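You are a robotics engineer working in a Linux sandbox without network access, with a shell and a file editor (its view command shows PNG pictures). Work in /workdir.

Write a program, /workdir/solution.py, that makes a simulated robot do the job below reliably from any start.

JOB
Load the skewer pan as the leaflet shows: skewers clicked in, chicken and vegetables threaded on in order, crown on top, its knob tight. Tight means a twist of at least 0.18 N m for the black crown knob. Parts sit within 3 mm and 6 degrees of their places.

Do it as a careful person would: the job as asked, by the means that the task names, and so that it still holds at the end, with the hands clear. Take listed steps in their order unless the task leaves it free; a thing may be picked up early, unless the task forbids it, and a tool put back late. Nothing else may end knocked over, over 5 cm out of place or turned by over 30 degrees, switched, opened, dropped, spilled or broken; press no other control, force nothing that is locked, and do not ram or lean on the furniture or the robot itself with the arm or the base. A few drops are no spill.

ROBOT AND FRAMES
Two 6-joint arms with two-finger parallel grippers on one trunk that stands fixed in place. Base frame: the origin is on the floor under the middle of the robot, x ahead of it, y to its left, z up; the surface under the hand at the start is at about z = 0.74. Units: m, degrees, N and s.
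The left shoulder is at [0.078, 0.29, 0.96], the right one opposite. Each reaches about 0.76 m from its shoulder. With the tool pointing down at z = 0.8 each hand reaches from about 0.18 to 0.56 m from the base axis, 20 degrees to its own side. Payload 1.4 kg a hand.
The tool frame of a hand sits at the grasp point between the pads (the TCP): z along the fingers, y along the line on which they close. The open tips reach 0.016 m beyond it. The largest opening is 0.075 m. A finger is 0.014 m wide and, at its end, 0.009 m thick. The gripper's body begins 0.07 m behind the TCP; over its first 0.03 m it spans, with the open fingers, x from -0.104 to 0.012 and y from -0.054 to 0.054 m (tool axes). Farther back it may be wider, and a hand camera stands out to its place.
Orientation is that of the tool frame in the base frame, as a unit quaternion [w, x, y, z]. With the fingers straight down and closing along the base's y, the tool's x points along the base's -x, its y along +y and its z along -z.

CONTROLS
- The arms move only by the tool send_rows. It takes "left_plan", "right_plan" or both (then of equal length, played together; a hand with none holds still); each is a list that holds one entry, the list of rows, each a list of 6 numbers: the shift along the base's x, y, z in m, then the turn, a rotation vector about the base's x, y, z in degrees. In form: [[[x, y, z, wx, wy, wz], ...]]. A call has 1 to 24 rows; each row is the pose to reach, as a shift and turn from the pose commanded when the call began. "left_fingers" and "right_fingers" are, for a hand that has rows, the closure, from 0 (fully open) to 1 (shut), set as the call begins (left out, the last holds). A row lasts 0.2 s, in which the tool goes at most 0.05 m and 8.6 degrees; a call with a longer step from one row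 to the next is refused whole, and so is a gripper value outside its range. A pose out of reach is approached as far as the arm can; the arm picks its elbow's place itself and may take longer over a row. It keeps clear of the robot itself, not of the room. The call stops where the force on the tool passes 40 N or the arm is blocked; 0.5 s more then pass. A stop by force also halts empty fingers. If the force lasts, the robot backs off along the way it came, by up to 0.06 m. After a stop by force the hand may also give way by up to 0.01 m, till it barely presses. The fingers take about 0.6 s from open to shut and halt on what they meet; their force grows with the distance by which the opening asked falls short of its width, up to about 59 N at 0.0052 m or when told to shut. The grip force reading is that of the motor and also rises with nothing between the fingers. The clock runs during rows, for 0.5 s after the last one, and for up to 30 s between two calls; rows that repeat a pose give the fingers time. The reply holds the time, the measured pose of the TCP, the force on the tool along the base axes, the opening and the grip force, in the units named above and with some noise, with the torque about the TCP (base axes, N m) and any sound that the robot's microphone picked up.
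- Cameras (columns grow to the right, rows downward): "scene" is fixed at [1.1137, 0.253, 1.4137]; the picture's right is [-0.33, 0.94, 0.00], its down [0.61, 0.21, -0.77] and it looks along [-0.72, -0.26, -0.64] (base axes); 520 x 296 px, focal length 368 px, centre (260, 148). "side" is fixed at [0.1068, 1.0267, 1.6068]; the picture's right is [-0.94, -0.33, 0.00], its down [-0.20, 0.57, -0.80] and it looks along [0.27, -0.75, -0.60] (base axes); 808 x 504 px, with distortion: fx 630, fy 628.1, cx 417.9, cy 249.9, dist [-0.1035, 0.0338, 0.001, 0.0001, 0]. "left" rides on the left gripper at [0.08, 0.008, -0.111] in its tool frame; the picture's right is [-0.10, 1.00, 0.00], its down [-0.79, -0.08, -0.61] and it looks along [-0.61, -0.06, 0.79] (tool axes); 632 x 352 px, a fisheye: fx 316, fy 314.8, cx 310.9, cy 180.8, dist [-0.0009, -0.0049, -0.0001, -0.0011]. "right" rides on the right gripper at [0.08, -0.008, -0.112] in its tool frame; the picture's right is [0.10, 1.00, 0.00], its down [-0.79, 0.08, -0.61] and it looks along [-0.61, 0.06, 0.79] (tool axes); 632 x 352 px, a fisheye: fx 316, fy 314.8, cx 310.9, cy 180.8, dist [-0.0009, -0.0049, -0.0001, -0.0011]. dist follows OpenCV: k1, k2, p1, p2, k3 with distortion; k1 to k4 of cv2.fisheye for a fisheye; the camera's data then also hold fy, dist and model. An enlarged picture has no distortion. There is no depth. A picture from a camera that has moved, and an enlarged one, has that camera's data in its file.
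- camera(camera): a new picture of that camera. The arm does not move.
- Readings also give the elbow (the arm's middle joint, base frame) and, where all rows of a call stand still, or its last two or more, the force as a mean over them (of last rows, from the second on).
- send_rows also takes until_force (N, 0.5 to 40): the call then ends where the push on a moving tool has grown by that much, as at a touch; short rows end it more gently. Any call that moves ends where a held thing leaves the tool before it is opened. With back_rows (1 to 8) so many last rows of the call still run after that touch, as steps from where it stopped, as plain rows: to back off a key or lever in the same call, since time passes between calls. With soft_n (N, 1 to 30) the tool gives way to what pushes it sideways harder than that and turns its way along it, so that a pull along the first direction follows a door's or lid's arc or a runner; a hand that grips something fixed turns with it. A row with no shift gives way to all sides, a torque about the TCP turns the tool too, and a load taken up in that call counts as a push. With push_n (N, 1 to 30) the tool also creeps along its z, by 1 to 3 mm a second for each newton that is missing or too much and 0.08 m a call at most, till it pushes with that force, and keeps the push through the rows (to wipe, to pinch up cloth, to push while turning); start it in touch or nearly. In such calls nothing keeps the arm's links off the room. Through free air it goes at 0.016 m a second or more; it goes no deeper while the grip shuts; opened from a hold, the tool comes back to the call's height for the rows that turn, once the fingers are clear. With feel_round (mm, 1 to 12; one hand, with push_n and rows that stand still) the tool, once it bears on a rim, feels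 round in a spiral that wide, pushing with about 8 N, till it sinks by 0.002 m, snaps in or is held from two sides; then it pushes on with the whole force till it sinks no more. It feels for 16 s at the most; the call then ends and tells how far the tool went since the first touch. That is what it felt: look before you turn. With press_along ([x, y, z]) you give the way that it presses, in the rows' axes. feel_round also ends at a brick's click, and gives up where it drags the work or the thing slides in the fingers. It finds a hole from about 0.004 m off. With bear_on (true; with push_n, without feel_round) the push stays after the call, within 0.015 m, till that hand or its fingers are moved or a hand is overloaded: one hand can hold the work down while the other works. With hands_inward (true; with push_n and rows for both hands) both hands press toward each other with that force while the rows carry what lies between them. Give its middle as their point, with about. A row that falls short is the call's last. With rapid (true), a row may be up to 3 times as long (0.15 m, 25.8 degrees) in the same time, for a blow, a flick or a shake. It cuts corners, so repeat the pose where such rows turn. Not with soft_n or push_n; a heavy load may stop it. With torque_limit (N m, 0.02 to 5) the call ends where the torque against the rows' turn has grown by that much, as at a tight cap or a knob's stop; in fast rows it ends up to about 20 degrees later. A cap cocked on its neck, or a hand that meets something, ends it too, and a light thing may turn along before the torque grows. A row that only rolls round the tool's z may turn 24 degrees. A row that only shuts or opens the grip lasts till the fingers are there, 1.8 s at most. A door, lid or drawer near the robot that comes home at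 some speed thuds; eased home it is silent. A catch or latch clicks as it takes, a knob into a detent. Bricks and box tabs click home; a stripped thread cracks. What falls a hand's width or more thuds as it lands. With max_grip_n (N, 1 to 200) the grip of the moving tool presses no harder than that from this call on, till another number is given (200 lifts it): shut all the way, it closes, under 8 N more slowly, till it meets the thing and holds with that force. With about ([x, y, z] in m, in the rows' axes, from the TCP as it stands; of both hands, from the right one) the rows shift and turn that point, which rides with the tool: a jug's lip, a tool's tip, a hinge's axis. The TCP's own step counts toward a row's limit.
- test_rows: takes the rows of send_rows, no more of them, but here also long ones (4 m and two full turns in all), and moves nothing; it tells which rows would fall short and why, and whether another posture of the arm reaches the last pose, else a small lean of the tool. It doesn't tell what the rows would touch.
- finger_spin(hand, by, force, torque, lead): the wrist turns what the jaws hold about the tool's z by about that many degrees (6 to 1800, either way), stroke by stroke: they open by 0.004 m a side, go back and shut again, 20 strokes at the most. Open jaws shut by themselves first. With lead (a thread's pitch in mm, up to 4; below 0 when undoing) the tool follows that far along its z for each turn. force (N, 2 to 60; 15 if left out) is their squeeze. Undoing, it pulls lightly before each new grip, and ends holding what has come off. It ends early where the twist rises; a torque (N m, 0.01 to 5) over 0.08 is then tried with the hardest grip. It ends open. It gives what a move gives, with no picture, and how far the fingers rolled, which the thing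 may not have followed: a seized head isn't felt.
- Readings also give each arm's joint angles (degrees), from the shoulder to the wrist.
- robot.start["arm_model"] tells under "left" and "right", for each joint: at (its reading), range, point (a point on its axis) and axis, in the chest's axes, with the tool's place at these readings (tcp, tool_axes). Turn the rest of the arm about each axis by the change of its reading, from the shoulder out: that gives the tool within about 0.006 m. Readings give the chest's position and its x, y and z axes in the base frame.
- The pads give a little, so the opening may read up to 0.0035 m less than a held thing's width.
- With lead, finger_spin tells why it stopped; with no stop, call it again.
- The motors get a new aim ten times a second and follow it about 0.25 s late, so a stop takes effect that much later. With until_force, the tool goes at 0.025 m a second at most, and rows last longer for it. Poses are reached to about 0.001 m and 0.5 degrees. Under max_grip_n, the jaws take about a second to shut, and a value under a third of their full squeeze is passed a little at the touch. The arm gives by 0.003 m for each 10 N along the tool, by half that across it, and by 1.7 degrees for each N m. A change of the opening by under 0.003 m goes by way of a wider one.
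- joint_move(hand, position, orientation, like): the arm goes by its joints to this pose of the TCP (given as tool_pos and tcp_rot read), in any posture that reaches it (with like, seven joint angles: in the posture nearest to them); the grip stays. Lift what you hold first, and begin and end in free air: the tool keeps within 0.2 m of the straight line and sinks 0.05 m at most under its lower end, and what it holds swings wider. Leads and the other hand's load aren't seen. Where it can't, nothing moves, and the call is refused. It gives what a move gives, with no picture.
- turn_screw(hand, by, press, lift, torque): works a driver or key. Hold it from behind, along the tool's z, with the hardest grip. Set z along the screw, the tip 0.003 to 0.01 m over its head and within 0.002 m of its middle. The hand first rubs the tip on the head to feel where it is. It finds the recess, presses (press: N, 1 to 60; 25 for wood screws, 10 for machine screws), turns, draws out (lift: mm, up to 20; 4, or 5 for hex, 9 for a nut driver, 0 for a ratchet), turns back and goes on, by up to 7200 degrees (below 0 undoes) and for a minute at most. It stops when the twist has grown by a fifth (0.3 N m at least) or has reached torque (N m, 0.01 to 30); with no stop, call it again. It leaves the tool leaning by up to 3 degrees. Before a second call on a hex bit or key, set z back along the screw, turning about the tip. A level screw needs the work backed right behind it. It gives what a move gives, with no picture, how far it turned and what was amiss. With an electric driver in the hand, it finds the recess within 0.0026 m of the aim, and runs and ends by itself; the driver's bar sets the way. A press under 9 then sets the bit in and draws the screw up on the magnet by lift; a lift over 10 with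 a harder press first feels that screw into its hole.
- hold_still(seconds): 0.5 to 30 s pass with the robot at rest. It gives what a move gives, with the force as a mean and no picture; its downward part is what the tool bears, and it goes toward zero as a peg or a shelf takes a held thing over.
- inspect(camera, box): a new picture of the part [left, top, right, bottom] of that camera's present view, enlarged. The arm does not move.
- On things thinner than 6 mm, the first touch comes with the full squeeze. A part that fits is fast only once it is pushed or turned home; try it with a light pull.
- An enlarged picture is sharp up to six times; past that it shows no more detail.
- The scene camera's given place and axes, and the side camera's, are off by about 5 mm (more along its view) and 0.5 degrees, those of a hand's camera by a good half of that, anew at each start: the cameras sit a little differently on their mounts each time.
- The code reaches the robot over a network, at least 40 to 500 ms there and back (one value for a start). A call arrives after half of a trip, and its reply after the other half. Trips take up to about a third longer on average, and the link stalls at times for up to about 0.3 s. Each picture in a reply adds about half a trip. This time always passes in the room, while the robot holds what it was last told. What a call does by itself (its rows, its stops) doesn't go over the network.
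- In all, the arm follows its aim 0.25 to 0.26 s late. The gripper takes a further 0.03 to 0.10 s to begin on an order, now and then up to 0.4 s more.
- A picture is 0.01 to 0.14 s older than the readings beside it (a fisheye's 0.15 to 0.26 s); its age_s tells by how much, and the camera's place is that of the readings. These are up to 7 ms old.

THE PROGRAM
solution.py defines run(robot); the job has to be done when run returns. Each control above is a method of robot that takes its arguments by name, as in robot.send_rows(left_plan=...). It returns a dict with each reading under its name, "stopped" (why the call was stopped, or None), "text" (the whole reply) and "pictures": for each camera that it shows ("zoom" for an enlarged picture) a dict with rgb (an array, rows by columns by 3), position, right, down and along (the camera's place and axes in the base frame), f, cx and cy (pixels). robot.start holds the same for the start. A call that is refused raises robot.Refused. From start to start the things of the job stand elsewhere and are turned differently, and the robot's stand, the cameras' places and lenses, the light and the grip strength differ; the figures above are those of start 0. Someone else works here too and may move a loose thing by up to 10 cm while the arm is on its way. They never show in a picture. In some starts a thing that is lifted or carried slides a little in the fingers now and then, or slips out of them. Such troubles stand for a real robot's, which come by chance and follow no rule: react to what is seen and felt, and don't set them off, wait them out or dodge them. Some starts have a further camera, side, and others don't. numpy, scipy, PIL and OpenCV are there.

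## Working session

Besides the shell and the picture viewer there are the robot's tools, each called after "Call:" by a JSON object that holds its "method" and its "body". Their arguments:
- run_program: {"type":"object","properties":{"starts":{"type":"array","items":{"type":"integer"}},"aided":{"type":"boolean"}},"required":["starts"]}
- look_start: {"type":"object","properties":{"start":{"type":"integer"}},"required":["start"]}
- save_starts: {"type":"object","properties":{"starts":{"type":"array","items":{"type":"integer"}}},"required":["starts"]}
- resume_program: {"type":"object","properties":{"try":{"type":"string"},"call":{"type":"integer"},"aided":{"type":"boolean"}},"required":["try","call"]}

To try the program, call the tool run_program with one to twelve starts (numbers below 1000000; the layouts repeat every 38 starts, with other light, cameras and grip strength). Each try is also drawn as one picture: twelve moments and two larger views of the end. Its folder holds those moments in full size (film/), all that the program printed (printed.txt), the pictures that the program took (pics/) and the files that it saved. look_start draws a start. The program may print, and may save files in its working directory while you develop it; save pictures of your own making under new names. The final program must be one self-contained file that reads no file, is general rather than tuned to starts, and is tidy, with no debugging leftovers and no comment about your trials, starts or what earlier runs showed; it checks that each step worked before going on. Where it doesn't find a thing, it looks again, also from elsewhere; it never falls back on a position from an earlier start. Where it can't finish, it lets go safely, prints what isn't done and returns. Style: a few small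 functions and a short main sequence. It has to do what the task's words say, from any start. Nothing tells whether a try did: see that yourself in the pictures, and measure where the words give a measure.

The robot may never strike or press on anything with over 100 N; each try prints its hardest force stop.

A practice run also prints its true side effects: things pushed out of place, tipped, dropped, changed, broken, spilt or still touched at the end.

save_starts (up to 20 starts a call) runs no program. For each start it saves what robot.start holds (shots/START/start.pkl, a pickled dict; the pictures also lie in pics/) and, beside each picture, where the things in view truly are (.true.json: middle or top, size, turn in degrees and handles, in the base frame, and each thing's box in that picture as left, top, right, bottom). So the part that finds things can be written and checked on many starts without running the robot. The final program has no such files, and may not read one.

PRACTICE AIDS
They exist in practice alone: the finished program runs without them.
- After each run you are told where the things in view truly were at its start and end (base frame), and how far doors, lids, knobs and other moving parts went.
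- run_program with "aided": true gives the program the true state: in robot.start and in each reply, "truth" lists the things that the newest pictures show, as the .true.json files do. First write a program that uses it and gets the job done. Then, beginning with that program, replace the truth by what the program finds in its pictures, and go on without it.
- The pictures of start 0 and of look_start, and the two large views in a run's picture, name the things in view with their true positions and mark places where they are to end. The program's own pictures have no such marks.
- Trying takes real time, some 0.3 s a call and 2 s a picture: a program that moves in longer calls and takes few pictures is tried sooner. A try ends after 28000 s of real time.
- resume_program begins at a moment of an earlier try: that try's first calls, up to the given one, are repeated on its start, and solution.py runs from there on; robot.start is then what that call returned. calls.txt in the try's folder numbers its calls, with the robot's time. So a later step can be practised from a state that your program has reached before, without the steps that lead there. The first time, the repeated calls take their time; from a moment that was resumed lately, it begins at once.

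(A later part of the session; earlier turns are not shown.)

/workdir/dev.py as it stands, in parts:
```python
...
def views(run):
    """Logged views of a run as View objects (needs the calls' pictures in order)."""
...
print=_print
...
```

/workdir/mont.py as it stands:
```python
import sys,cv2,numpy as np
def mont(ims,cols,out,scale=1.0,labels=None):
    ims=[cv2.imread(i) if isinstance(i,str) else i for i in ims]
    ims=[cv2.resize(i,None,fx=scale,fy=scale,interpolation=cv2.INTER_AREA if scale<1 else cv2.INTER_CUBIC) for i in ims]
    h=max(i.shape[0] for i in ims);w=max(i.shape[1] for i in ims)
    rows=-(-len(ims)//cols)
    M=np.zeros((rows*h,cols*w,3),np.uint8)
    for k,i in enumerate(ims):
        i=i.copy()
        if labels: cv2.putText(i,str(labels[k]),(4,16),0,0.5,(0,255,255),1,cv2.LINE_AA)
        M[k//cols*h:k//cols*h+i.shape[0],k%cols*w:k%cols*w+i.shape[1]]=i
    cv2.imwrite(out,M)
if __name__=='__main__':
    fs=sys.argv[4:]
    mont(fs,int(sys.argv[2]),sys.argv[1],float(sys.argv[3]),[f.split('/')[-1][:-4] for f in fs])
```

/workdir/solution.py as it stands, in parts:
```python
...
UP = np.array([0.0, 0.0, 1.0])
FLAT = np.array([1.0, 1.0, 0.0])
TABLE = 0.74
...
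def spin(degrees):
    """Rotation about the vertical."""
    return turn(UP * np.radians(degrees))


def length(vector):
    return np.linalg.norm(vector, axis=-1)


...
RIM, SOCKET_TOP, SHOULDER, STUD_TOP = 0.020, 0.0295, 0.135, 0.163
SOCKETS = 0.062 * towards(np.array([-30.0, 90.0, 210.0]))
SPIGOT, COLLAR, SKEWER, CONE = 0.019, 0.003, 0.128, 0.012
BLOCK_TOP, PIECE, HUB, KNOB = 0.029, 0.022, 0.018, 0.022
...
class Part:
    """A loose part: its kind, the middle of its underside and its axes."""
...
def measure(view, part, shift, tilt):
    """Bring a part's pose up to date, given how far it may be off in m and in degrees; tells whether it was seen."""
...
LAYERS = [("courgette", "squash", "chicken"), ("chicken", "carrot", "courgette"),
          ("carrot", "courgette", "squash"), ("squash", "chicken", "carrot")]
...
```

```bash
cd /workdir && cat > k8.py <<'E'
from dev import *
trace=lambda *a:None
V=views('026_start0')
for k,v in enumerate(V):
    l=v.log
    if not(l['zoom'] and l['side']=='right' and l['gap']>.045 and l['tool'][0][2]>.83): continue
    st=l['state'];c=np.r_[st[15:17],TABLE];S=c+SOCKETS@spin(st[17]).T+UP*(SOCKET_TOP+COLLAR)
    i=np.argmin(length((S-l['tool'][0])*FLAT))
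    if length((S[i]-l['tool'][0])*FLAT)>.03: continue
    out=[]
    for n in range(4):
        p=Part(LAYERS[n][i],S[i]+UP*PIECE*n);p0=p.pos;ok=measure(v,p,.002,2);out.append('%.2f/%.1f'%(p.support,length(p.pos-p0)*1000))
    print(k,i,out)
E
python k8.py
cat > exp.py <<'E'
_sl=steps_left
def steps_left(job): return [s for s in _sl(job) if s[0] in ('crown','knob','tight')]
E
cat > mk.sh <<'E'
#!/bin/bash
cd /workdir; cat src/[a-z]_*.py src/dbg.py ${1:-exp.py} > solution.py; python -c "import ast;ast.parse(open('solution.py').read())"
E
./mk.sh; grep -n "job.stacks) < 12" -A3 src/i_survey.py | head
```

```text
  [1] courgette 0.83 [ 521.74 -181.73  772.43] [-0.20 -0.15 -0.00]
  [2] face 0.71 [ 521.81 -181.65  773.26] [ 0.44 -1.07 -0.00]
  [3] chicken 0.37 [ 519.11 -183.68  793.47] [ 0.25 -0.37  0.00]
  [4] face 0.25 [ 519.55 -183.70  793.84] [ 0.37  0.43 -0.00]
  [5] carrot 0.17 [ 520.04 -183.23  815.14] [ 0.34 -0.47 -0.00]
  [6] face 0.14 [ 521.28 -184.90  815.24] [ 3.72  1.93 -0.02]
  [7] squash 0.10 [ 521.05 -182.92  837.92] [ 0.16 -0.20  0.00]
  [8] face 0.00 [ 521.05 -182.92  837.92] [ 0.16 -0.20  0.00]
149 0 ['0.77/1.2', '0.00/0.0', '0.00/0.0', '0.00/0.0']
  [9] squash 0.00 [ 621.79 -141.53  772.50] [0.00 0.00 0.00]
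  [10] face 0.00 [ 621.79 -141.53  772.50] [0.00 0.00 0.00]
  [11] carrot 0.00 [ 621.79 -141.53  794.50] [0.00 0.00 0.00]
  [12] face 0.00 [ 621.79 -141.53  794.50] [0.00 0.00 0.00]
  [13] courgette 0.00 [ 621.79 -141.53  816.50] [0.00 0.00 0.00]
  [14] face 0.00 [ 621.79 -141.53  816.50] [0.00 0.00 0.00]
  [15] chicken 0.12 [ 622.33 -141.49  839.07] [0.03 0.30 0.00]
  [16] face 0.14 [ 622.54 -142.28  839.31] [1.95 0.51 0.00]
153 1 ['0.00/0.0', '0.00/0.0', '0.00/0.0', '0.00/0.0']
  [17] squash 0.00 [ 621.70 -141.04  772.50] [0.00 0.00 0.00]
  [18] face 0.00 [ 621.70 -141.04  772.50] [0.00 0.00 0.00]
  [19] carrot 0.00 [ 621.70 -141.04  794.50] [0.00 0.00 0.00]
  [20] face 0.00 [ 621.70 -141.04  794.50] [0.00 0.00 0.00]
  [21] courgette 0.30 [ 621.48 -139.34  816.63] [-0.58 -0.19  0.00]
  [22] face 0.10 [ 622.45 -138.14  817.92] [-2.93  2.06  0.02]
  [23] chicken 0.08 [ 620.17 -137.21  837.52] [-1.39 -0.76  0.00]
  [24] face 0.08 [ 620.31 -138.37  837.60] [ 1.13 -0.50 -0.01]
154 1 ['0.00/0.0', '0.00/0.0', '0.00/0.0', '0.00/0.0']
  [25] squash 0.00 [ 621.53 -141.23  772.47] [-0.00  0.00 -0.00]
  [26] face 0.07 [ 621.55 -140.75  772.53] [-0.88  0.02 -0.00]
  [27] carrot 0.22 [ 621.38 -141.35  794.28] [-0.07 -0.14 -0.00]
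  [28] face 0.13 [ 620.53 -140.55  793.65] [-0.63 -3.55 -0.00]
  [29] courgette 0.21 [ 622.20 -143.50  816.89] [ 0.82  0.39 -0.00]
  [30] face 0.06 [ 622.30 -143.61  817.05] [ 0.59  1.02 -0.01]
  [31] chicken 0.35 [ 622.56 -138.76  840.90] [-0.65  0.99  0.00]
  [32] face 0.30 [ 621.44 -139.42  838.85] [ 1.52 -1.70  0.00]
155 1 ['0.00/0.0', '0.00/0.0', '0.00/0.0', '0.00/0.0']
  [33] squash 0.80 [ 622.16 -140.47  773.25] [-0.44 -0.10  0.00]
  [34] face 0.66 [ 622.14 -139.88  773.96] [-0.03 -1.13 -0.00]
  [35] carrot 0.29 [ 621.65 -142.28  794.31] [ 0.26  0.06 -0.00]
  [36] face 0.13 [ 621.75 -142.50  794.63] [ 0.69  0.61 -0.00]
  [37] courgette 0.06 [ 622.17 -142.54  817.38] [ 0.35  0.33 -0.00]
  [38] face 0.09 [ 622.05 -143.26  817.28] [ 1.78 -0.03  0.01]
  [39] chicken 0.00 [ 621.33 -141.25  838.47] [ 0.01 -0.01 -0.00]
  [40] face 0.00 [ 621.33 -141.25  838.47] [ 0.01 -0.01 -0.00]
156 1 ['0.73/2.2', '0.00/0.0', '0.00/0.0', '0.00/0.0']
  [41] chicken 0.52 [536.11 -77.68 772.01] [ 0.52  0.32 -0.00]
  [42] face 0.65 [536.37 -77.55 772.25] [ 0.24  1.00 -0.00]
  [43] courgette 0.17 [535.05 -77.44 793.15] [0.68 0.05 0.00]
  [44] face 0.07 [534.16 -78.69 791.67] [ 3.48 -1.80  0.01]
  [45] squash 0.04 [535.63 -76.20 816.40] [ 0.13  0.19 -0.00]
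  [46] face 0.09 [535.16 -76.22 816.18] [ 0.21 -0.86  0.00]
  [47] carrot 0.00 [535.16 -75.92 838.50] [0.00 0.00 0.00]
  [48] face 0.00 [535.16 -75.92 838.50] [0.00 0.00 0.00]
242 2 ['0.58/2.0', '0.00/0.0', '0.00/0.0', '0.00/0.0']
  [49] courgette 0.55 [ 522.13 -182.67  772.81] [ 0.15  0.09 -0.00]
  [50] face 0.17 [ 523.09 -181.46  773.76] [-1.80  2.88 -0.01]
  [51] chicken 0.56 [ 521.41 -182.01  795.35] [-0.50  0.15 -0.00]
  [52] face 0.61 [ 521.79 -182.22  795.53] [-0.05  0.79  0.00]
  [53] carrot 0.25 [ 516.90 -186.34  813.30] [ 0.81 -1.08 -0.00]
  [54] face 0.19 [ 514.90 -186.80  811.84] [ 3.30 -6.27  0.01]
  [55] squash 0.12 [ 522.98 -186.99  837.80] [ 1.26  0.60 -0.00]
  [56] face 0.33 [ 523.79 -187.75  838.17] [ 2.98  1.98 -0.01]
254 0 ['0.36/1.1', '0.58/1.4', '0.00/0.0', '0.00/0.0']
  [57] squash 0.54 [ 621.41 -142.17  771.71] [-0.21  0.40 -0.00]
  [58] face 0.26 [ 621.70 -142.43  772.01] [-0.93 -0.63 -0.00]
  [59] carrot 0.59 [ 619.98 -142.50  793.74] [-0.39 -0.83 -0.00]
  [60] face 0.68 [ 620.43 -141.62  795.10] [-0.40 -0.38  0.00]
  [61] courgette 0.18 [ 622.05 -141.79  817.29] [ 0.04  0.24 -0.00]
  [62] face 0.04 [ 621.92 -143.20  816.95] [ 2.87 -0.33  0.01]
  [63] chicken 0.10 [ 621.43 -142.49  838.09] [ 0.28 -0.06 -0.00]
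  [64] face 0.00 [ 621.43 -142.49  838.09] [ 0.28 -0.06 -0.00]
263 1 ['0.40/1.0', '0.63/1.2', '0.00/0.0', '0.00/0.0']
  [65] chicken 0.38 [534.77 -76.04 772.86] [-0.16 -0.04 -0.00]
  [66] face 0.25 [532.70 -76.20 771.18] [ 0.06 -4.53 -0.01]
  [67] courgette 0.88 [535.42 -75.47 794.40] [-0.07  0.07 -0.00]
  [68] face 0.76 [535.37 -75.55 794.88] [-0.11 -0.58 -0.00]
  [69] squash 0.22 [533.83 -76.02 815.77] [-0.11  0.01  0.00]
  [70] face 0.06 [533.04 -75.76 815.09] [-0.67 -1.91 -0.00]
  [71] carrot 0.09 [535.56 -75.46 839.82] [-0.30  0.42  0.00]
  [72] face 0.12 [535.40 -76.93 838.34] [3.30 0.46 0.01]
272 2 ['0.00/0.0', '0.82/0.8', '0.00/0.0', '0.00/0.0']
  [73] courgette 0.48 [ 522.35 -182.64  772.98] [ 0.29 -0.92 -0.00]
  [74] face 0.29 [ 523.01 -182.94  774.35] [ 1.82 -3.14 -0.01]
  [75] chicken 0.59 [ 522.26 -181.73  795.55] [0.20 0.65 0.00]
  [76] face 0.02 [ 521.89 -181.30  795.18] [-0.75 -0.37 -0.00]
  [77] carrot 0.93 [ 522.97 -182.94  817.77] [ 0.30 -0.09  0.00]
  [78] face 0.73 [ 522.99 -182.95  817.93] [ 0.40 -0.49  0.00]
  [79] squash 0.33 [ 522.59 -181.69  840.66] [-0.34 -0.17 -0.00]
  [80] face 0.13 [ 522.57 -181.03  841.54] [-2.32 -0.73  0.00]
281 0 ['0.39/0.5', '0.00/0.0', '0.83/1.7', '0.00/0.0']
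  [81] squash 0.41 [ 622.03 -141.82  772.14] [ 0.07 -0.01 -0.00]
  [82] face 0.26 [ 622.00 -142.00  771.99] [-0.66 -0.23  0.00]
  [83] carrot 0.32 [ 621.01 -143.56  793.43] [ 1.26 -0.87 -0.00]
  [84] face 0.11 [ 620.57 -143.32  792.90] [ 0.91 -2.72  0.02]
  [85] courgette 0.71 [ 621.92 -141.53  816.56] [ 0.05 -0.24 -0.00]
  [86] face 0.63 [ 621.77 -141.55  816.69] [ 0.10 -0.48 -0.00]
  [87] chicken 0.29 [ 620.87 -142.27  836.95] [ 0.24 -0.27 -0.00]
  [88] face 0.03 [ 620.98 -142.12  837.34] [-0.15 -0.02  0.00]
291 1 ['0.00/0.0', '0.00/0.0', '0.67/0.4', '0.00/0.0']
  [89] chicken 0.00 [533.81 -72.87 772.50] [0.00 0.00 0.00]
  [90] face 0.00 [533.81 -72.87 772.50] [0.00 0.00 0.00]
  [91] courgette 0.18 [534.21 -73.41 794.23] [ 0.03  0.12 -0.00]
  [92] face 0.00 [534.21 -73.41 794.23] [ 0.03  0.12 -0.00]
  [93] squash 0.09 [533.13 -73.67 815.75] [ 0.27 -0.24  0.00]
  [94] face 0.10 [531.49 -73.67 815.44] [ 0.11 -3.99  0.01]
  [95] carrot 0.05 [534.01 -72.80 838.55] [-0.12  0.11 -0.00]
  [96] face 0.08 [533.95 -73.47 838.05] [1.96 0.26 0.00]
296 2 ['0.00/0.0', '0.00/0.0', '0.00/0.0', '0.00/0.0']
  [97] chicken 0.00 [534.93 -73.70 772.50] [0.00 0.00 0.00]
  [98] face 0.00 [534.93 -73.70 772.50] [0.00 0.00 0.00]
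  [99] courgette 0.36 [533.96 -74.14 793.86] [ 0.10 -0.13  0.00]
  [100] face 0.36 [533.79 -73.52 794.32] [-0.07 -0.43  0.00]
  [101] squash 0.09 [535.06 -73.54 816.63] [-0.07 -0.04 -0.00]
  [102] face 0.02 [536.40 -73.75 816.77] [0.41 2.94 0.00]
  [103] carrot 0.07 [535.01 -73.65 838.54] [-0.05 -0.03  0.00]
  [104] face 0.09 [535.53 -73.84 838.51] [0.48 1.47 0.00]
297 2 ['0.00/0.0', '0.36/1.2', '0.00/0.0', '0.00/0.0']
  [105] chicken 0.00 [534.71 -74.44 772.50] [0.00 0.00 0.00]
  [106] face 0.00 [534.71 -74.44 772.50] [0.00 0.00 0.00]
  [107] courgette 0.48 [535.60 -74.41 794.57] [0.16 0.39 0.00]
  [108] face 0.48 [535.59 -73.80 795.20] [-0.07 -0.10 -0.00]
  [109] squash 0.08 [534.13 -73.83 816.78] [-0.18 -0.16  0.00]
  [110] face 0.07 [532.49 -74.28 816.04] [ 0.67 -3.98 -0.01]
  [111] carrot 0.06 [534.33 -74.53 838.38] [-0.03 -0.24 -0.00]
  [112] face 0.05 [534.65 -74.13 838.77] [-1.33  0.60  0.00]
298 2 ['0.00/0.0', '0.48/1.3', '0.00/0.0', '0.00/0.0']
  [113] chicken 0.24 [535.44 -75.24 772.49] [ 0.23  0.10 -0.00]
  [114] face 0.11 [535.65 -75.01 772.68] [-0.43  0.62 -0.00]
  [115] courgette 0.81 [534.61 -74.02 794.28] [-0.51  0.02  0.00]
  [116] face 0.68 [534.59 -73.73 794.90] [0.48 0.04 0.00]
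  [117] squash 0.19 [535.03 -74.24 816.95] [ 0.06 -0.09  0.00]
  [118] face 0.05 [534.85 -73.24 817.73] [-3.20  0.15  0.00]
  [119] carrot 0.20 [535.27 -76.33 837.05] [ 0.25  0.15 -0.00]
  [120] face 0.15 [535.01 -76.49 836.79] [ 0.23 -0.92  0.00]
299 2 ['0.00/0.0', '0.75/1.2', '0.00/0.0', '0.00/0.0']
  [121] chicken 0.45 [533.33 -75.89 771.22] [ 0.88 -0.50  0.00]
  [122] face 0.16 [533.13 -74.32 772.72] [-1.75 -0.91  0.01]
  [123] courgette 0.55 [535.18 -74.04 794.88] [0.06 0.02 0.00]
  [124] face 0.26 [536.16 -73.79 795.49] [-0.88  1.61 -0.00]
  [125] squash 0.85 [534.37 -74.17 817.32] [0.20 0.16 0.00]
  [126] face 0.72 [534.43 -74.47 817.67] [0.53 0.12 0.00]
  [127] carrot 0.33 [534.24 -75.31 837.81] [ 0.06 -0.38 -0.00]
  [128] face 0.09 [533.62 -75.40 837.40] [ 1.08 -2.57 -0.00]
300 2 ['0.00/0.0', '0.40/1.0', '0.78/1.3', '0.00/0.0']
  [129] courgette 0.00 [ 521.54 -182.11  772.50] [0.00 0.00 0.00]
  [130] face 0.00 [ 521.54 -182.11  772.50] [0.00 0.00 0.00]
  [131] chicken 0.00 [ 521.54 -182.11  794.50] [0.00 0.00 0.00]
  [132] face 0.00 [ 521.54 -182.11  794.50] [0.00 0.00 0.00]
  [133] carrot 0.44 [ 522.23 -183.70  816.59] [ 0.30  0.25 -0.00]
  [134] face 0.52 [ 522.19 -183.66  816.73] [ 0.54 -0.19  0.00]
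  [135] squash 0.36 [ 522.33 -182.13  839.39] [ 0.02  0.13 -0.00]
  [136] face 0.23 [ 522.71 -181.34  840.29] [-0.74 -0.19 -0.00]
368 0 ['0.00/0.0', '0.00/0.0', '0.48/1.7', '0.00/0.0']
  [137] courgette 0.00 [ 521.66 -182.54  772.50] [0.00 0.00 0.00]
  [138] face 0.00 [ 521.66 -182.54  772.50] [0.00 0.00 0.00]
  [139] chicken 0.00 [ 521.66 -182.54  794.50] [0.00 0.00 0.00]
  [140] face 0.00 [ 521.66 -182.54  794.50] [0.00 0.00 0.00]
  [141] carrot 0.63 [ 522.56 -182.84  817.52] [0.31 0.14 0.00]
  [142] face 0.59 [ 522.55 -182.62  817.70] [ 0.73 -0.39  0.00]
  [143] squash 0.31 [ 521.27 -181.13  839.01] [-0.03 -0.09  0.00]
  [144] face 0.22 [ 521.36 -181.12  839.17] [ 0.69 -0.97 -0.00]
369 0 ['0.00/0.0', '0.00/0.0', '0.61/1.5', '0.00/0.0']
  [145] courgette 0.00 [ 521.89 -182.66  772.50] [0.00 0.00 0.00]
  [146] face 0.00 [ 521.89 -182.66  772.50] [0.00 0.00 0.00]
  [147] chicken 0.00 [ 521.89 -182.66  794.50] [0.00 0.00 0.00]
  [148] face 0.00 [ 521.89 -182.66  794.50] [0.00 0.00 0.00]
  [149] carrot 0.48 [ 522.44 -182.75  817.15] [ 0.04  0.08 -0.00]
  [150] face 0.55 [ 522.41 -182.63  817.29] [ 0.93 -0.44  0.00]
  [151] squash 0.36 [ 521.86 -182.17  838.74] [-0.28 -0.63 -0.00]
  [152] face 0.19 [ 521.74 -181.71  839.04] [ 0.17 -1.10 -0.00]
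370 0 ['0.00/0.0', '0.00/0.0', '0.51/0.9', '0.00/0.0']
  [153] courgette 0.00 [ 522.02 -182.62  772.50] [0.00 0.00 0.00]
  [154] face 0.00 [ 522.02 -182.62  772.50] [0.00 0.00 0.00]
  [155] chicken 0.43 [ 521.97 -182.33  794.55] [0.13 0.19 0.00]
  [156] face 0.05 [ 521.89 -182.17  794.52] [-0.39  0.03 -0.00]
  [157] carrot 0.69 [ 522.22 -183.31  817.32] [ 0.21 -1.30 -0.00]
  [158] face 0.71 [ 522.57 -183.33  817.68] [ 0.23 -0.32 -0.00]
  [159] squash 0.35 [ 521.57 -180.75  838.32] [-1.05 -0.07  0.00]
  [160] face 0.21 [ 520.43 -179.39  837.00] [-4.81 -1.09 -0.01]
371 0 ['0.00/0.0', '0.00/0.0', '0.70/1.5', '0.00/0.0']
  [161] courgette 0.33 [ 522.25 -182.44  773.46] [-0.14 -0.13 -0.00]
  [162] face 0.14 [ 522.29 -181.91  773.79] [-1.24 -0.70  0.00]
  [163] chicken 0.47 [ 522.27 -181.60  795.67] [0.27 0.73 0.00]
  [164] face 0.03 [ 522.27 -181.66  795.65] [0.47 0.76 0.00]
  [165] carrot 0.62 [ 522.73 -182.37  816.69] [-0.15 -0.13 -0.00]
  [166] face 0.29 [ 522.42 -182.28  816.20] [-0.61  0.22  0.00]
  [167] squash 0.92 [ 522.69 -182.20  839.65] [ 0.06 -0.17  0.00]
  [168] face 0.71 [ 522.49 -182.30  839.75] [ 0.16 -0.38 -0.00]
372 0 ['0.00/0.0', '0.00/0.0', '0.46/0.9', '0.81/1.4']
  [169] courgette 0.00 [ 520.88 -184.07  772.50] [0.00 0.00 0.00]
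  [170] face 0.00 [ 520.88 -184.07  772.50] [0.00 0.00 0.00]
  [171] chicken 0.00 [ 520.88 -184.07  794.50] [0.00 0.00 0.00]
  [172] face 0.00 [ 520.88 -184.07  794.50] [0.00 0.00 0.00]
  [173] carrot 0.00 [ 520.88 -184.07  816.50] [0.00 0.00 0.00]
  [174] face 0.00 [ 520.88 -184.07  816.50] [0.00 0.00 0.00]
  [175] squash 0.00 [ 520.88 -184.07  838.50] [0.00 0.00 0.00]
  [176] face 0.00 [ 520.88 -184.07  838.50] [0.00 0.00 0.00]
466 0 ['0.00/0.0', '0.00/0.0', '0.00/0.0', '0.00/0.0']
  [177] courgette 0.00 [ 520.88 -184.07  772.50] [0.00 0.00 0.00]
  [178] face 0.00 [ 520.88 -184.07  772.50] [0.00 0.00 0.00]
  [179] chicken 0.00 [ 520.88 -184.07  794.50] [0.00 0.00 0.00]
  [180] face 0.00 [ 520.88 -184.07  794.50] [0.00 0.00 0.00]
  [181] carrot 0.00 [ 520.88 -184.07  816.50] [0.00 0.00 0.00]
  [182] face 0.00 [ 520.88 -184.07  816.50] [0.00 0.00 0.00]
  [183] squash 0.00 [ 520.88 -184.07  838.50] [0.00 0.00 0.00]
  [184] face 0.00 [ 520.88 -184.07  838.50] [0.00 0.00 0.00]
467 0 ['0.00/0.0', '0.00/0.0', '0.00/0.0', '0.00/0.0']
  [185] courgette 0.00 [ 520.88 -184.07  772.50] [0.00 0.00 0.00]
  [186] face 0.00 [ 520.88 -184.07  772.50] [0.00 0.00 0.00]
  [187] chicken 0.00 [ 520.88 -184.07  794.50] [0.00 0.00 0.00]
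  [188] face 0.00 [ 520.88 -184.07  794.50] [0.00 0.00 0.00]
  [189] carrot 0.00 [ 520.88 -184.07  816.50] [0.00 0.00 0.00]
  [190] face 0.00 [ 520.88 -184.07  816.50] [0.00 0.00 0.00]
  [191] squash 0.00 [ 520.88 -184.07  838.50] [0.00 0.00 0.00]
  [192] face 0.00 [ 520.88 -184.07  838.50] [0.00 0.00 0.00]
468 0 ['0.00/0.0', '0.00/0.0', '0.00/0.0', '0.00/0.0']
  [193] courgette 0.00 [ 520.88 -184.07  772.50] [0.00 0.00 0.00]
  [194] face 0.00 [ 520.88 -184.07  772.50] [0.00 0.00 0.00]
  [195] chicken 0.00 [ 520.88 -184.07  794.50] [0.00 0.00 0.00]
  [196] face 0.00 [ 520.88 -184.07  794.50] [0.00 0.00 0.00]
  [197] carrot 0.00 [ 520.88 -184.07  816.50] [0.00 0.00 0.00]
  [198] face 0.00 [ 520.88 -184.07  816.50] [0.00 0.00 0.00]
  [199] squash 0.00 [ 520.88 -184.07  838.50] [0.00 0.00 0.00]
  [200] face 0.00 [ 520.88 -184.07  838.50] [0.00 0.00 0.00]
469 0 ['0.00/0.0', '0.00/0.0', '0.00/0.0', '0.00/0.0']
  [201] courgette 0.00 [ 520.88 -184.07  772.50] [0.00 0.00 0.00]
  [202] face 0.00 [ 520.88 -184.07  772.50] [0.00 0.00 0.00]
  [203] chicken 0.00 [ 520.88 -184.07  794.50] [0.00 0.00 0.00]
  [204] face 0.00 [ 520.88 -184.07  794.50] [0.00 0.00 0.00]
  [205] carrot 0.00 [ 520.88 -184.07  816.50] [0.00 0.00 0.00]
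  [206] face 0.00 [ 520.88 -184.07  816.50] [0.00 0.00 0.00]
  [207] squash 0.00 [ 520.88 -184.07  838.50] [0.00 0.00 0.00]
  [208] face 0.00 [ 520.88 -184.07  838.50] [0.00 0.00 0.00]
470 0 ['0.00/0.0', '0.00/0.0', '0.00/0.0', '0.00/0.0']
  [209] courgette 0.00 [ 520.88 -184.07  772.50] [0.00 0.00 0.00]
  [210] face 0.00 [ 520.88 -184.07  772.50] [0.00 0.00 0.00]
  [211] chicken 0.00 [ 520.88 -184.07  794.50] [0.00 0.00 0.00]
  [212] face 0.00 [ 520.88 -184.07  794.50] [0.00 0.00 0.00]
  [213] carrot 0.00 [ 520.88 -184.07  816.50] [0.00 0.00 0.00]
  [214] face 0.00 [ 520.88 -184.07  816.50] [0.00 0.00 0.00]
  [215] squash 0.00 [ 520.88 -184.07  838.50] [0.00 0.00 0.00]
  [216] face 0.00 [ 520.88 -184.07  838.50] [0.00 0.00 0.00]
471 0 ['0.00/0.0', '0.00/0.0', '0.00/0.0', '0.00/0.0']
  [217] courgette 0.00 [ 520.88 -184.07  772.50] [0.00 0.00 0.00]
  [218] face 0.00 [ 520.88 -184.07  772.50] [0.00 0.00 0.00]
  [219] chicken 0.00 [ 520.88 -184.07  794.50] [0.00 0.00 0.00]
  [220] face 0.00 [ 520.88 -184.07  794.50] [0.00 0.00 0.00]
  [221] carrot 0.00 [ 520.88 -184.07  816.50] [0.00 0.00 0.00]
  [222] face 0.00 [ 520.88 -184.07  816.50] [0.00 0.00 0.00]
  [223] squash 0.00 [ 520.88 -184.07  838.50] [0.00 0.00 0.00]
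  [224] face 0.00 [ 520.88 -184.07  838.50] [0.00 0.00 0.00]
472 0 ['0.00/0.0', '0.00/0.0', '0.00/0.0', '0.00/0.0']
  [225] courgette 0.00 [ 520.88 -184.07  772.50] [0.00 0.00 0.00]
  [226] face 0.00 [ 520.88 -184.07  772.50] [0.00 0.00 0.00]
  [227] chicken 0.00 [ 520.88 -184.07  794.50] [0.00 0.00 0.00]
  [228] face 0.00 [ 520.88 -184.07  794.50] [0.00 0.00 0.00]
  [229] carrot 0.00 [ 520.88 -184.07  816.50] [0.00 0.00 0.00]
  [230] face 0.00 [ 520.88 -184.07  816.50] [0.00 0.00 0.00]
  [231] squash 0.00 [ 520.88 -184.07  838.50] [0.00 0.00 0.00]
  [232] face 0.00 [ 520.88 -184.07  838.50] [0.00 0.00 0.00]
473 0 ['0.00/0.0', '0.00/0.0', '0.00/0.0', '0.00/0.0']
87:    if sum(job.stacks) < 12:
88-        park(job.right)
89-        job.left.expect_pan(*job.pan(), 0.002)
90-        travel(job.left, job.left.base + [0.25, -0.15, 1.04], attitude(-35, 10))
```

```bash
cd /workdir && cat >> dev.py <<'E'
_trace=trace
def trace(*a): pass
def trace_tint(*a): pass
def trace_peaks(*a): pass
E
cat > lg.sh <<'E'
#!/bin/bash
# lg.sh run pattern
for d in /workdir/runs/$1_start*; do echo "== $(basename $d)"; grep -E "${2:-TROUB|SOUND|Not done|loaded|While}" $d/log.txt | cut -c1-${3:-170}; done
E
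chmod +x lg.sh; ./mk.sh
```

```text
(no output)
```

Call:
{"method": "run_program", "body": {"starts": [0,5,9,15], "aided": true}}

```text
start 0: the program ran to its end; ended at 1027 s after 486 calls; force stops 0; side effects: none; picture: runs/028_start0/film.png
truly, at the start (base frame, m): skewer pan middle [0.551, -0.165, 0.821], turned -97.0 degrees; squash round middle [0.5, 0.166, 0.761], turned -84.0 degrees; chicken chunk middle [0.444, 0.419, 0.751], turned -33.0 degrees; courgette round middle [0.292, 0.334, 0.757], turned 111.0 degrees; carrot round middle [0.559, 0.088, 0.751], turned -105.0 degrees; courgette round middle [0.441, 0.076, 0.761], turned 95.0 degrees; chicken chunk middle [0.634, 0.079, 0.751], turned 67.0 degrees; courgette round middle [0.299, 0.163, 0.758], turned 1.0 degrees; squash round middle [0.385, 0.182, 0.761], turned -118.0 degrees; carrot round middle [0.511, 0.236, 0.761], turned -61.0 degrees; chicken chunk middle [0.479, 0.359, 0.761], turned -90.0 degrees; carrot round middle [0.28, 0.022, 0.751], turned 40.0 degrees; squash round middle [0.355, 0.007, 0.751], turned -80.0 degrees; three-armed crown middle [0.347, -0.294, 0.749], turned -76.0 degrees; steel skewer middle [0.325, -0.064, 0.823], turned -72.0 degrees; steel skewer middle [0.339, -0.107, 0.823], turned -72.0 degrees
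truly, at the end (base frame, m): skewer pan middle [0.458, -0.162, 0.821], turned -173.0 degrees; squash round middle [0.5, 0.166, 0.761], turned -84.0 degrees; chicken chunk middle [0.444, 0.419, 0.751], turned -33.0 degrees; courgette round middle [0.292, 0.334, 0.757], turned 111.0 degrees; carrot round middle [0.559, 0.088, 0.751], turned -105.0 degrees; courgette round middle [0.441, 0.076, 0.761], turned 95.0 degrees; chicken chunk middle [0.634, 0.079, 0.751], turned 67.0 degrees; courgette round middle [0.299, 0.163, 0.758], turned 1.0 degrees; squash round middle [0.385, 0.182, 0.761], turned -118.0 degrees; carrot round middle [0.511, 0.236, 0.761], turned -61.0 degrees; chicken chunk middle [0.479, 0.359, 0.761], turned -90.0 degrees; carrot round middle [0.28, 0.022, 0.751], turned 40.0 degrees; squash round middle [0.355, 0.007, 0.751], turned -80.0 degrees; three-armed crown middle [0.493, -0.172, 0.884], turned -173.0 degrees; steel skewer middle [0.325, -0.051, 0.823], turned -74.0 degrees; steel skewer middle [0.338, -0.094, 0.823], turned -74.0 degrees

start 5: the program ran to its end; ended at 464 s after 193 calls; force stops 0; side effects: none; picture: runs/028_start5/film.png
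truly, at the start (base frame, m): skewer pan middle [0.559, -0.137, 0.821], turned -89.0 degrees; squash round middle [0.395, 0.093, 0.761], turned -63.0 degrees; chicken chunk middle [0.464, 0.118, 0.761], turned 90.0 degrees; courgette round middle [0.438, 0.216, 0.761], turned -170.0 degrees; carrot round middle [0.553, 0.229, 0.761], turned -67.0 degrees; courgette round middle [0.519, 0.419, 0.751], turned -103.0 degrees; chicken chunk middle [0.287, 0.265, 0.751], turned 11.0 degrees; courgette round middle [0.29, 0.347, 0.751], turned -79.0 degrees; squash round middle [0.433, 0.347, 0.761], turned 117.0 degrees; carrot round middle [0.274, 0.074, 0.751], turned 82.0 degrees; chicken chunk middle [0.445, 0.421, 0.751], turned 26.0 degrees; carrot round middle [0.551, 0.322, 0.761], turned -172.0 degrees; squash round middle [0.606, 0.058, 0.751], turned 2.0 degrees; three-armed crown middle [0.343, -0.302, 0.749], turned -83.0 degrees; steel skewer middle [0.347, -0.043, 0.823], turned -91.0 degrees; steel skewer middle [0.347, -0.088, 0.823], turned -91.0 degrees
truly, at the end (base frame, m): skewer pan middle [0.483, -0.139, 0.821], turned -97.0 degrees; squash round middle [0.395, 0.093, 0.761], turned -63.0 degrees; chicken chunk middle [0.464, 0.118, 0.761], turned 90.0 degrees; courgette round middle [0.438, 0.216, 0.761], turned -170.0 degrees; carrot round middle [0.553, 0.229, 0.761], turned -67.0 degrees; courgette round middle [0.519, 0.419, 0.751], turned -103.0 degrees; chicken chunk middle [0.287, 0.265, 0.751], turned 11.0 degrees; courgette round middle [0.29, 0.347, 0.751], turned -79.0 degrees; squash round middle [0.433, 0.347, 0.761], turned 117.0 degrees; carrot round middle [0.274, 0.074, 0.751], turned 82.0 degrees; chicken chunk middle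 [0.445, 0.421, 0.751], turned 26.0 degrees; carrot round middle [0.551, 0.322, 0.761], turned -172.0 degrees; squash round middle [0.606, 0.058, 0.751], turned 2.0 degrees; three-armed crown middle [0.34, -0.299, 0.749], turned -92.0 degrees; steel skewer middle [0.347, -0.043, 0.823], turned -91.0 degrees; steel skewer middle [0.347, -0.088, 0.823], turned -91.0 degrees

start 9: the program ran to its end; ended at 410 s after 194 calls; force stops 0; side effects: none; picture: runs/028_start9/film.png
truly, at the start (base frame, m): skewer pan middle [0.589, -0.215, 0.821], turned -84.0 degrees; squash round middle [0.395, -0.001, 0.761], turned -90.0 degrees; chicken chunk middle [0.328, 0.274, 0.751], turned 86.0 degrees; courgette round middle [0.392, 0.085, 0.761], turned -32.0 degrees; carrot round middle [0.346, -0.093, 0.751], turned 104.0 degrees; courgette round middle [0.409, 0.321, 0.751], turned -111.0 degrees; chicken chunk middle [0.447, 0.207, 0.761], turned 72.0 degrees; courgette round middle [0.664, 0.016, 0.751], turned -174.0 degrees; squash round middle [0.474, -0.026, 0.761], turned 23.0 degrees; carrot round middle [0.498, 0.306, 0.751], turned -117.0 degrees; chicken chunk middle [0.716, 0.173, 0.751], turned 62.0 degrees; carrot round middle [0.667, 0.261, 0.751], turned -122.0 degrees; squash round middle [0.482, 0.062, 0.761], turned 116.0 degrees; three-armed crown middle [0.367, -0.375, 0.749], turned -4.0 degrees; steel skewer middle [0.406, -0.159, 0.823], turned -101.0 degrees; steel skewer middle [0.398, -0.203, 0.823], turned -101.0 degrees
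truly, at the end (base frame, m): skewer pan middle [0.583, -0.348, 0.821], turned -54.0 degrees; squash round middle [0.395, -0.001, 0.761], turned -90.0 degrees; chicken chunk middle [0.328, 0.274, 0.751], turned 86.0 degrees; courgette round middle [0.392, 0.085, 0.761], turned -32.0 degrees; carrot round middle [0.346, -0.093, 0.751], turned 104.0 degrees; courgette round middle [0.409, 0.321, 0.751], turned -111.0 degrees; chicken chunk middle [0.447, 0.207, 0.761], turned 72.0 degrees; courgette round middle [0.664, 0.016, 0.751], turned -174.0 degrees; squash round middle [0.474, -0.026, 0.761], turned 23.0 degrees; carrot round middle [0.498, 0.306, 0.751], turned -117.0 degrees; chicken chunk middle [0.716, 0.173, 0.751], turned 62.0 degrees; carrot round middle [0.667, 0.261, 0.751], turned -122.0 degrees; squash round middle [0.482, 0.062, 0.761], turned 116.0 degrees; three-armed crown middle [0.416, -0.304, 0.771], turned 24.0 degrees; steel skewer middle [0.406, -0.159, 0.823], turned -101.0 degrees; steel skewer middle [0.398, -0.203, 0.823], turned -101.0 degrees

start 15: the program ran to its end; ended at 246 s after 84 calls; force stops 0; side effects: none; picture: runs/028_start15/film.png
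truly, at the start (base frame, m): skewer pan middle [0.679, 0.0, 0.821], turned -45.0 degrees; squash round middle [0.462, 0.039, 0.756], turned 67.0 degrees; chicken chunk middle [0.365, 0.228, 0.761], turned -121.0 degrees; courgette round middle [0.315, 0.322, 0.761], turned -157.0 degrees; carrot round middle [0.342, -0.024, 0.751], turned -27.0 degrees; courgette round middle [0.319, 0.076, 0.761], turned 77.0 degrees; chicken chunk middle [0.243, 0.093, 0.751], turned 53.0 degrees; courgette round middle [0.432, -0.05, 0.751], turned 5.0 degrees; squash round middle [0.543, 0.237, 0.751], turned -10.0 degrees; carrot round middle [0.479, 0.391, 0.751], turned 112.0 degrees; chicken chunk middle [0.14, 0.224, 0.751], turned 48.0 degrees; carrot round middle [0.203, 0.288, 0.751], turned -147.0 degrees; squash round middle [0.457, 0.192, 0.761], turned 30.0 degrees; three-armed crown middle [0.676, -0.257, 0.749], turned -52.0 degrees; steel skewer middle [0.521, -0.077, 0.823], turned -39.0 degrees; steel skewer middle [0.557, -0.105, 0.823], turned -39.0 degrees
truly, at the end (base frame, m): skewer pan middle [0.679, 0.0, 0.821], turned -45.0 degrees; squash round middle [0.462, 0.039, 0.756], turned 67.0 degrees; chicken chunk middle [0.365, 0.228, 0.761], turned -121.0 degrees; courgette round middle [0.315, 0.322, 0.761], turned -157.0 degrees; carrot round middle [0.342, -0.024, 0.751], turned -27.0 degrees; courgette round middle [0.319, 0.076, 0.761], turned 77.0 degrees; chicken chunk middle [0.243, 0.093, 0.751], turned 53.0 degrees; courgette round middle [0.432, -0.05, 0.751], turned 5.0 degrees; squash round middle [0.543, 0.237, 0.751], turned -10.0 degrees; carrot round middle [0.479, 0.391, 0.751], turned 112.0 degrees; chicken chunk middle [0.14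, 0.224, 0.751], turned 48.0 degrees; carrot round middle [0.203, 0.288, 0.751], turned -147.0 degrees; squash round middle [0.457, 0.192, 0.761], turned 30.0 degrees; three-armed crown middle [0.676, -0.257, 0.749], turned -52.0 degrees; steel skewer middle [0.521, -0.077, 0.823], turned -39.0 degrees; steel skewer middle [0.557, -0.105, 0.823], turned -39.0 degrees
```

```bash
cd /workdir; ./lg.sh 028 "TROUB|SOUND|Not done|loaded|While|STEP|plan|PARTS" 200
```

```text
== 028_start0
   SOUND 35 ['right hand out of reach, approached as far as the arm can: row 6 (row 6: joint 4 at its end (1 is at the shoulder); short by 0.009 m and 1.0 degrees)']
PARTS 19 ['knob 0.57 t0 [ 476.0 -260.0]', 'squa 0.98 t0 2', 'cour 0.79 t2 4', 'chic 0.81 t3 1', 'squa 0.77 t2 8', 'skew 0.89 t0 47', 'skew 0.95 t0 3', 'skew 0.98 t0 3', 'bloc 0.91 t0 [ 338.0 -105.0]',
plan pass right[ 0.4 -0.0  0.7] [(10, 21), (10, 67)]
plan drag[-62.7 -31.2  -0.0] [(25, 19)]
STEP crown 266.0
plan crown [(10, 1)]
plan deliver [(10, -21)]
STEP knob 300.8
plan knob [(10, 67)]
plan deliver [(9, 17)]
STEP tight 357.1
plan tighten 90 [(10, 18)]
   SOUND 212 ['stopped in row 7 (right hand): the torque grew by the amount asked; the commanded pose is now the measured one']
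   SOUND 225 ['stopped in row 24 (right hand): the torque grew by the amount asked; the commanded pose is now the measured one']
TROUBLE Looking again, as the knob is not seen on the stud
   SOUND 275 ['right hand out of reach, approached as far as the arm can: row 3 (row 3: joint 4 at its end (1 is at the shoulder); short by 0.005 m and 0.0 degrees)']
   SOUND 276 ['right hand out of reach, approached as far as the arm can: row 3 (row 3: joint 4 at its end (1 is at the shoulder); short by 0.013 m and 1.0 degrees)']
   SOUND 278 ['right hand out of reach, approached as far as the arm can: row 3 (row 3: joint 4 at its end (1 is at the shoulder); short by 0.022 m and 5.0 degrees)']
   SOUND 303 ['right hand out of reach, approached as far as the arm can: row 3 (row 3: joint 4 at its end (1 is at the shoulder); short by 0.013 m and 1.0 degrees)']
   SOUND 312 ['right hand out of reach, approached as far as the arm can: row 8 (row 8: joint 4 at its end (1 is at the shoulder); short by 0.007 m and 4.0 degrees)']
PARTS 17 ['boar 0.58 t0 [431.0 216.0]', 'squa 0.96 t0 6', 'carr 0.92 t2 4', 'bloc 0.80 t0 [ 346.0 -108.0]', 'skew 0.89 t0 48', 'skew 0.97 t0 6', 'skew 0.89 t0 5', 'carr 0.87 t2 9', 'cour 0.85 t0 9', '
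STEP tight 693.1
plan tighten 90 [(10, 18)]
   SOUND 375 ['stopped in row 4 (right hand): the torque grew by the amount asked; the commanded pose is now the measured one']
TROUBLE Looking again, as the knob is not seen on the stud
   SOUND 386 ['right hand out of reach, approached as far as the arm can: row 4 (row 4: joint 4 at its end (1 is at the shoulder); short by 0.016 m and 2.0 degrees)']
   SOUND 400 ['right hand out of reach, approached as far as the arm can: row 3 (row 3: joint 4 at its end (1 is at the shoulder); short by 0.031 m and 3.0 degrees)']
   SOUND 417 ['right hand out of reach, approached as far as the arm can: row 10 (row 10: joint 4 at its end (1 is at the shoulder); short by 0.006 m and 3.0 degrees)']
   SOUND 418 ['right hand out of reach, approached as far as the arm can: row 1 (row 1: joint 4 at its end (1 is at the shoulder); short by 0.013 m and 6.0 degrees)']
   SOUND 456 ['left hand out of reach, approached as far as the arm can: row 8 (row 8: joint 4 at its end (1 is at the shoulder); short by 0.01 m and 1.0 degrees)']
PARTS 17 ['boar 0.58 t0 [431.0 216.0]', 'bloc 0.62 t0 [336.0 -98.0]', 'skew 0.88 t1 35', 'skew 0.62 t0 4', 'skew 0.72 t0 8', 'carr 0.79 t4 8', 'chic 0.90 t1 7', 'carr 0.88 t4 7', 'squa 0.89 t2 9', 'ch
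STEP tight 911.2
plan tighten 90 [(10, 18)]
   SOUND 471 ['stopped in row 4 (right hand): the torque grew by the amount asked; the commanded pose is now the measured one']
   SOUND 477 ['stopped in row 4 (right hand): the torque grew by the amount asked; the commanded pose is now the measured one']
The pan is loaded.
== 028_start15
   SOUND 6 ['right hand out of reach, approached as far as the arm can: row 9 (row 9: joint 4 at its end (1 is at the shoulder); short by 0.003 m and 1.0 degrees)']
TROUBLE Looking again, as the right hand has lost sight of the pan
   SOUND 23 ['right hand out of reach, approached as far as the arm can: row 7 (row 7: joint 4 at its end (1 is at the shoulder); short by 0.025 m and 1.0 degrees)']
TROUBLE Looking again, as the right hand has lost sight of the pan
TROUBLE Looking again, as the right hand has lost sight of the pan
   SOUND 59 ['right hand out of reach, approached as far as the arm can: row 6 (row 6: joint 4 at its end (1 is at the shoulder); short by 0.029 m and 3.0 degrees)']
   SOUND 62 ['right hand out of reach, approached as far as the arm can: row 3 (row 3: joint 4 at its end (1 is at the shoulder); short by 0.007 m and 3.0 degrees)']
TROUBLE Looking again, as the right hand has lost sight of the pan
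TROUBLE Looking again, as the right hand has lost sight of the pan
Not done: crown, knob, tight
== 028_start5
PARTS 19 ['knob 1.00 t0 [ 499.0 -308.0]', 'squa 0.77 t3 2', 'chic 0.72 t10 5', 'skew 0.96 t0 5', 'skew 0.92 t0 5', 'skew 0.88 t0 51', 'bloc 0.61 t0 [ 346.0 -110.0]', 'crow 0.78 t1 11', 'squa 0.93 t0 5
plan drag[-70.0   1.2  -0.0] [(25, 21)]
STEP crown 230.2
plan crown [(15, -1)]
plan deliver [(15, -15)]
TROUBLE Looking again, as the crown is not seen in the fingers
STEP crown 295.4
plan deliver [(15, -15)]
TROUBLE Looking again, as the crown is not seen in the fingers
STEP crown 342.0
plan deliver [(15, -15)]
TROUBLE Looking again, as the crown is not seen in the fingers
STEP crown 391.0
plan deliver [(15, -15)]
TROUBLE Looking again, as the crown is not seen in the fingers
   SOUND 170 ['right hand out of reach, approached as far as the arm can: row 15 (row 15: joint 4 at its end (1 is at the shoulder); short by 0.01 m and 6.0 degrees)']
STEP crown 441.1
plan deliver [(15, -15)]
TROUBLE Looking again, as the crown is not seen in the fingers
Not done: crown, knob, tight
== 028_start9
   SOUND 75 ['left hand out of reach, approached as far as the arm can: row 6 (row 6: joint 4 at its end (1 is at the shoulder); short by 0.012 m and 6.0 degrees)']
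PARTS 19 ['bloc 0.71 t0 [ 394.0 -203.0]', 'crow 0.74 t0 16', 'knob 0.80 t0 [ 557.0 -401.0]', 'skew 0.95 t0 3', 'skew 0.92 t0 4', 'skew 0.98 t0 46', 'carr 0.87 t3 6', 'cour 0.86 t1 6', 'squa 0.87 t3 5'
plan pass right[ 0.5 -0.1  0.7] [(15, -11), (15, 87)]
plan drag[-59.0 -92.8  -0.0] [(30, 13)]
STEP crown 204.8
plan crown [(15, -17)]
plan deliver [(15, 54)]
TROUBLE Looking again, as the pan is not where it was
   SOUND 125 ['right hand out of reach, approached as far as the arm can: row 6 (row 6: joint 4 at its end (1 is at the shoulder); short by 0.02 m and 2.0 degrees)']
STEP crown 271.0
TROUBLE Looking again, as there is no room to put the crown down
STEP crown 307.9
plan crown [(35, -16)]
plan deliver [(34, 51)]
TROUBLE Looking again, as the crown is not seen in the fingers
TROUBLE Looking again, as the right hand has lost sight of the pan
   SOUND 191 ['stopped in row 8 (right hand): the held thing left the tool; the commanded pose is now the measured one']
TROUBLE Looking again, as the right arm was stopped: stopped in row 8 (right hand): the held thing left the tool; the commanded pose is now the measured one
Not done: crown, knob, tight
```

```bash
cd /workdir && sed -n '/STEP knob/,$p' runs/028_start0/log.txt | grep -E "hold|stroke|height|TROUB|plan" | cut -c1-150 | head -75
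```

```text
plan knob [(10, 67)]
plan deliver [(9, 17)]
  hold t 323.5 off [-0.1  4.4  8.8] tilt [0.7 0.9] in hand [ 0.7 -0.1 23.8] F [1.8, -1.5, 2.7] gap 0.0308
  hold t 325.9 off [ 1.5  3.7 10.2] tilt [0.9 0.3] in hand [ 0.0 -0.3 24.6] F [13.3, 4.9, 3.5] gap 0.0308
  hold t 328.6 off [0.5 2.2 7.6] tilt [ 0.3 -0.2] in hand [-0.1 -0.2 24.8] F [14.8, 5.6, 3.3] gap 0.0308
  hold t 330.8 off [-0.5  1.8  7.5] tilt [ 0.3 -0.4] in hand [-0.2 -0.3 24.9] F [14.3, 4.5, 3.3] gap 0.0308
  hold t 333.1 off [0.2 1.8 7.5] tilt [ 0.2 -0.4] in hand [-0.2 -0.3 25.0] F [12.5, 4.9, 3.2] gap 0.0308
  hold t 336.0 off [ 0.1  0.2 -1.5] tilt [-0.4 -0.4] in hand [-0.3 -0.2 25.0] F [11.5, 3.6, 3.5] gap 0.0308
  hold t 340.2 off [-0.8 -0.5 13.6] tilt [ 0.3 -0.0] in hand [-0.3 -0.3 25.1] F [13.4, 4.1, 2.2] gap 0.0308
  hold t 342.8 off [-0.5 -1.0  6.9] tilt [-0.1 -0.2] in hand [-0.4 -0.3 25.1] F [13.8, 4.4, 1.8] gap 0.0308
  hold t 345.4 off [-0.3 -0.9 -2.9] tilt [-0.0 -0.4] in hand [-0.4 -0.3 25.1] F [12.3, 3.6, 1.6] gap 0.0308
  hold t 347.9 off [-0.6 -0.4  5.2] tilt [ 0.3 -0.1] in hand [-0.4 -0.3 25.1] F [-13.2, -4.6, -2.9] gap 0.0308
  hold t 351.0 off [-0.6  0.4  4.9] tilt [-0.1  0.2] in hand [-0.4 -0.3 25.1] F [10.5, 2.8, 2.1] gap 0.0308
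  hold t 352.6 off [-0.6  0.4  5.6] tilt [0.5 0.4] in hand [-0.4 -0.3 25.1] F [-13.5, -3.7, -5.7] gap 0.0308
plan tighten 90 [(10, 18)]
  knob height 5.8 stops 0 t 366.6 p [ 492.4 -164.2  925.9] F [11.6, 2.9, 2.9] gap 0.0499 []
  stroke [0.31, -0.38, 0.14] -89.5107668234187 t 378.0 p [ 491.1 -164.4  924.5] F [-3.6, -2.1, 4.1] gap 0.0311 []
  stroke [0.4, -0.47, 0.08] -89.5998758610267 t 397.9 p [ 490.6 -162.7  924.4] F [-8.8, -3.1, 0.1] gap 0.0307 []
  stroke [0.44, -0.49, 0.11] -89.63111009067877 t 418.6 p [ 490.4 -163.6  923.6] F [-8.5, -3.1, -0.7] gap 0.031 []
  knob height 4.3 stops 0 t 428.6 p [ 490.8 -167.2  925.1] F [8.8, 2.6, 0.7] gap 0.0468 []
  stroke [-0.07, 0.21, -0.16] 59.15458178517222 t 434.6 p [ 492.2 -164.7  926.0] F [-0.2, 0.1, 0.2] gap 0.0307 ['stopped in row 7 (right hand): the to
  knob height 4.1 stops 1 t 439.5 p [ 493.9 -168.1  928.2] F [1.9, 0.7, -3.1] gap 0.0469 []
  stroke [-0.1, 0.15, 0.12] -88.84141977060227 t 449.9 p [ 490.2 -162.2  927.3] F [-3.0, -0.2, 6.2] gap 0.0307 []
  stroke [0.0, -0.24, -0.17] -63.11232859326297 t 470.5 p [ 489.4 -161.6  920.6] F [-0.9, 0.1, 0.4] gap 0.0309 ['stopped in row 24 (right hand): the t
  knob height 3.4 stops 1 t 480.5 p [ 489.0 -170.7  919.4] F [10.7, 2.6, 0.0] gap 0.0467 []
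  stroke [0.39, -0.3, 0.15] -88.95393532803645 t 493.2 p [ 490.6 -160.9  918.3] F [0.7, 0.4, 3.4] gap 0.0311 []
  stroke [0.37, -0.44, 0.12] -89.0027038178928 t 513.4 p [ 490.6 -162.5  911.5] F [5.3, 0.7, 3.1] gap 0.0314 []
  stroke [0.3, -0.05, 0.15] -88.75095646800403 t 533.5 p [ 490.5 -160.3  911.3] F [10.7, 3.8, 4.1] gap 0.0308 []
  knob height 2.6 stops 0 t 544.5 p [ 485.9 -171.0  909.1] F [6.7, 1.0, -2.6] gap 0.0472 []
  stroke [0.22, -0.36, 0.11] -89.06758541381664 t 554.7 p [ 489.6 -158.2  909.1] F [5.4, 2.0, 1.7] gap 0.0313 []
  stroke [0.07, -0.34, 0.09] -88.9724621570578 t 576.2 p [ 489.6 -156.1  909.5] F [8.6, 5.0, 3.7] gap 0.0311 []
  stroke [-0.18, 0.31, 0.14] -88.43640013851326 t 597.0 p [ 487.9 -151.4  909.3] F [2.5, 3.3, 0.7] gap 0.0312 []
TROUBLE Looking again, as the knob is not seen on the stud
plan tighten 90 [(10, 18)]
  knob height 2.0 stops 0 t 770.4 p [ 493.3 -159.6  925.5] F [12.0, 3.3, 2.1] gap 0.0503 []
  stroke [0.32, -0.45, 0.17] -89.20722466922724 t 781.1 p [ 488.2 -155.5  923.4] F [-8.1, -0.9, 2.0] gap 0.0307 []
  stroke [0.25, -0.15, 0.52] -87.13538016574398 t 803.5 p [ 492.8 -156.8  918.9] F [2.1, 0.9, 1.8] gap 0.0317 []
  stroke [0.02, 0.42, -0.31] 78.63188116535804 t 817.6 p [ 494.2 -152.2  922.9] F [0.3, -0.3, -0.1] gap 0.0315 ['stopped in row 4 (right hand): the to
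TROUBLE Looking again, as the knob is not seen on the stud
plan tighten 90 [(10, 18)]
  knob height 0.2 stops 0 t 990.4 p [ 491.7 -163.8  918.5] F [1.9, -0.9, 2.7] gap 0.0499 []
  stroke [0.03, 0.24, -0.34] 80.53732068181625 t 995.6 p [ 495.1 -156.5  917.4] F [0.8, -0.2, 0.4] gap 0.0308 ['stopped in row 4 (right hand): the tor
  knob height 0.2 stops 1 t 1000.3 p [ 496.3 -160.0  914.9] F [-13.4, -3.5, -3.6] gap 0.0468 []
  stroke [-0.05, 0.14, -0.31] 78.42996908157585 t 1005.2 p [ 495.1 -153.8  915.8] F [0.2, -1.0, 0.6] gap 0.031 ['stopped in row 4 (right hand): the to
  knob height 0.2 stops 2 t 1009.8 p [ 499.1 -161.0  926.3] F [0.9, 2.3, -2.6] gap 0.0471 []
```

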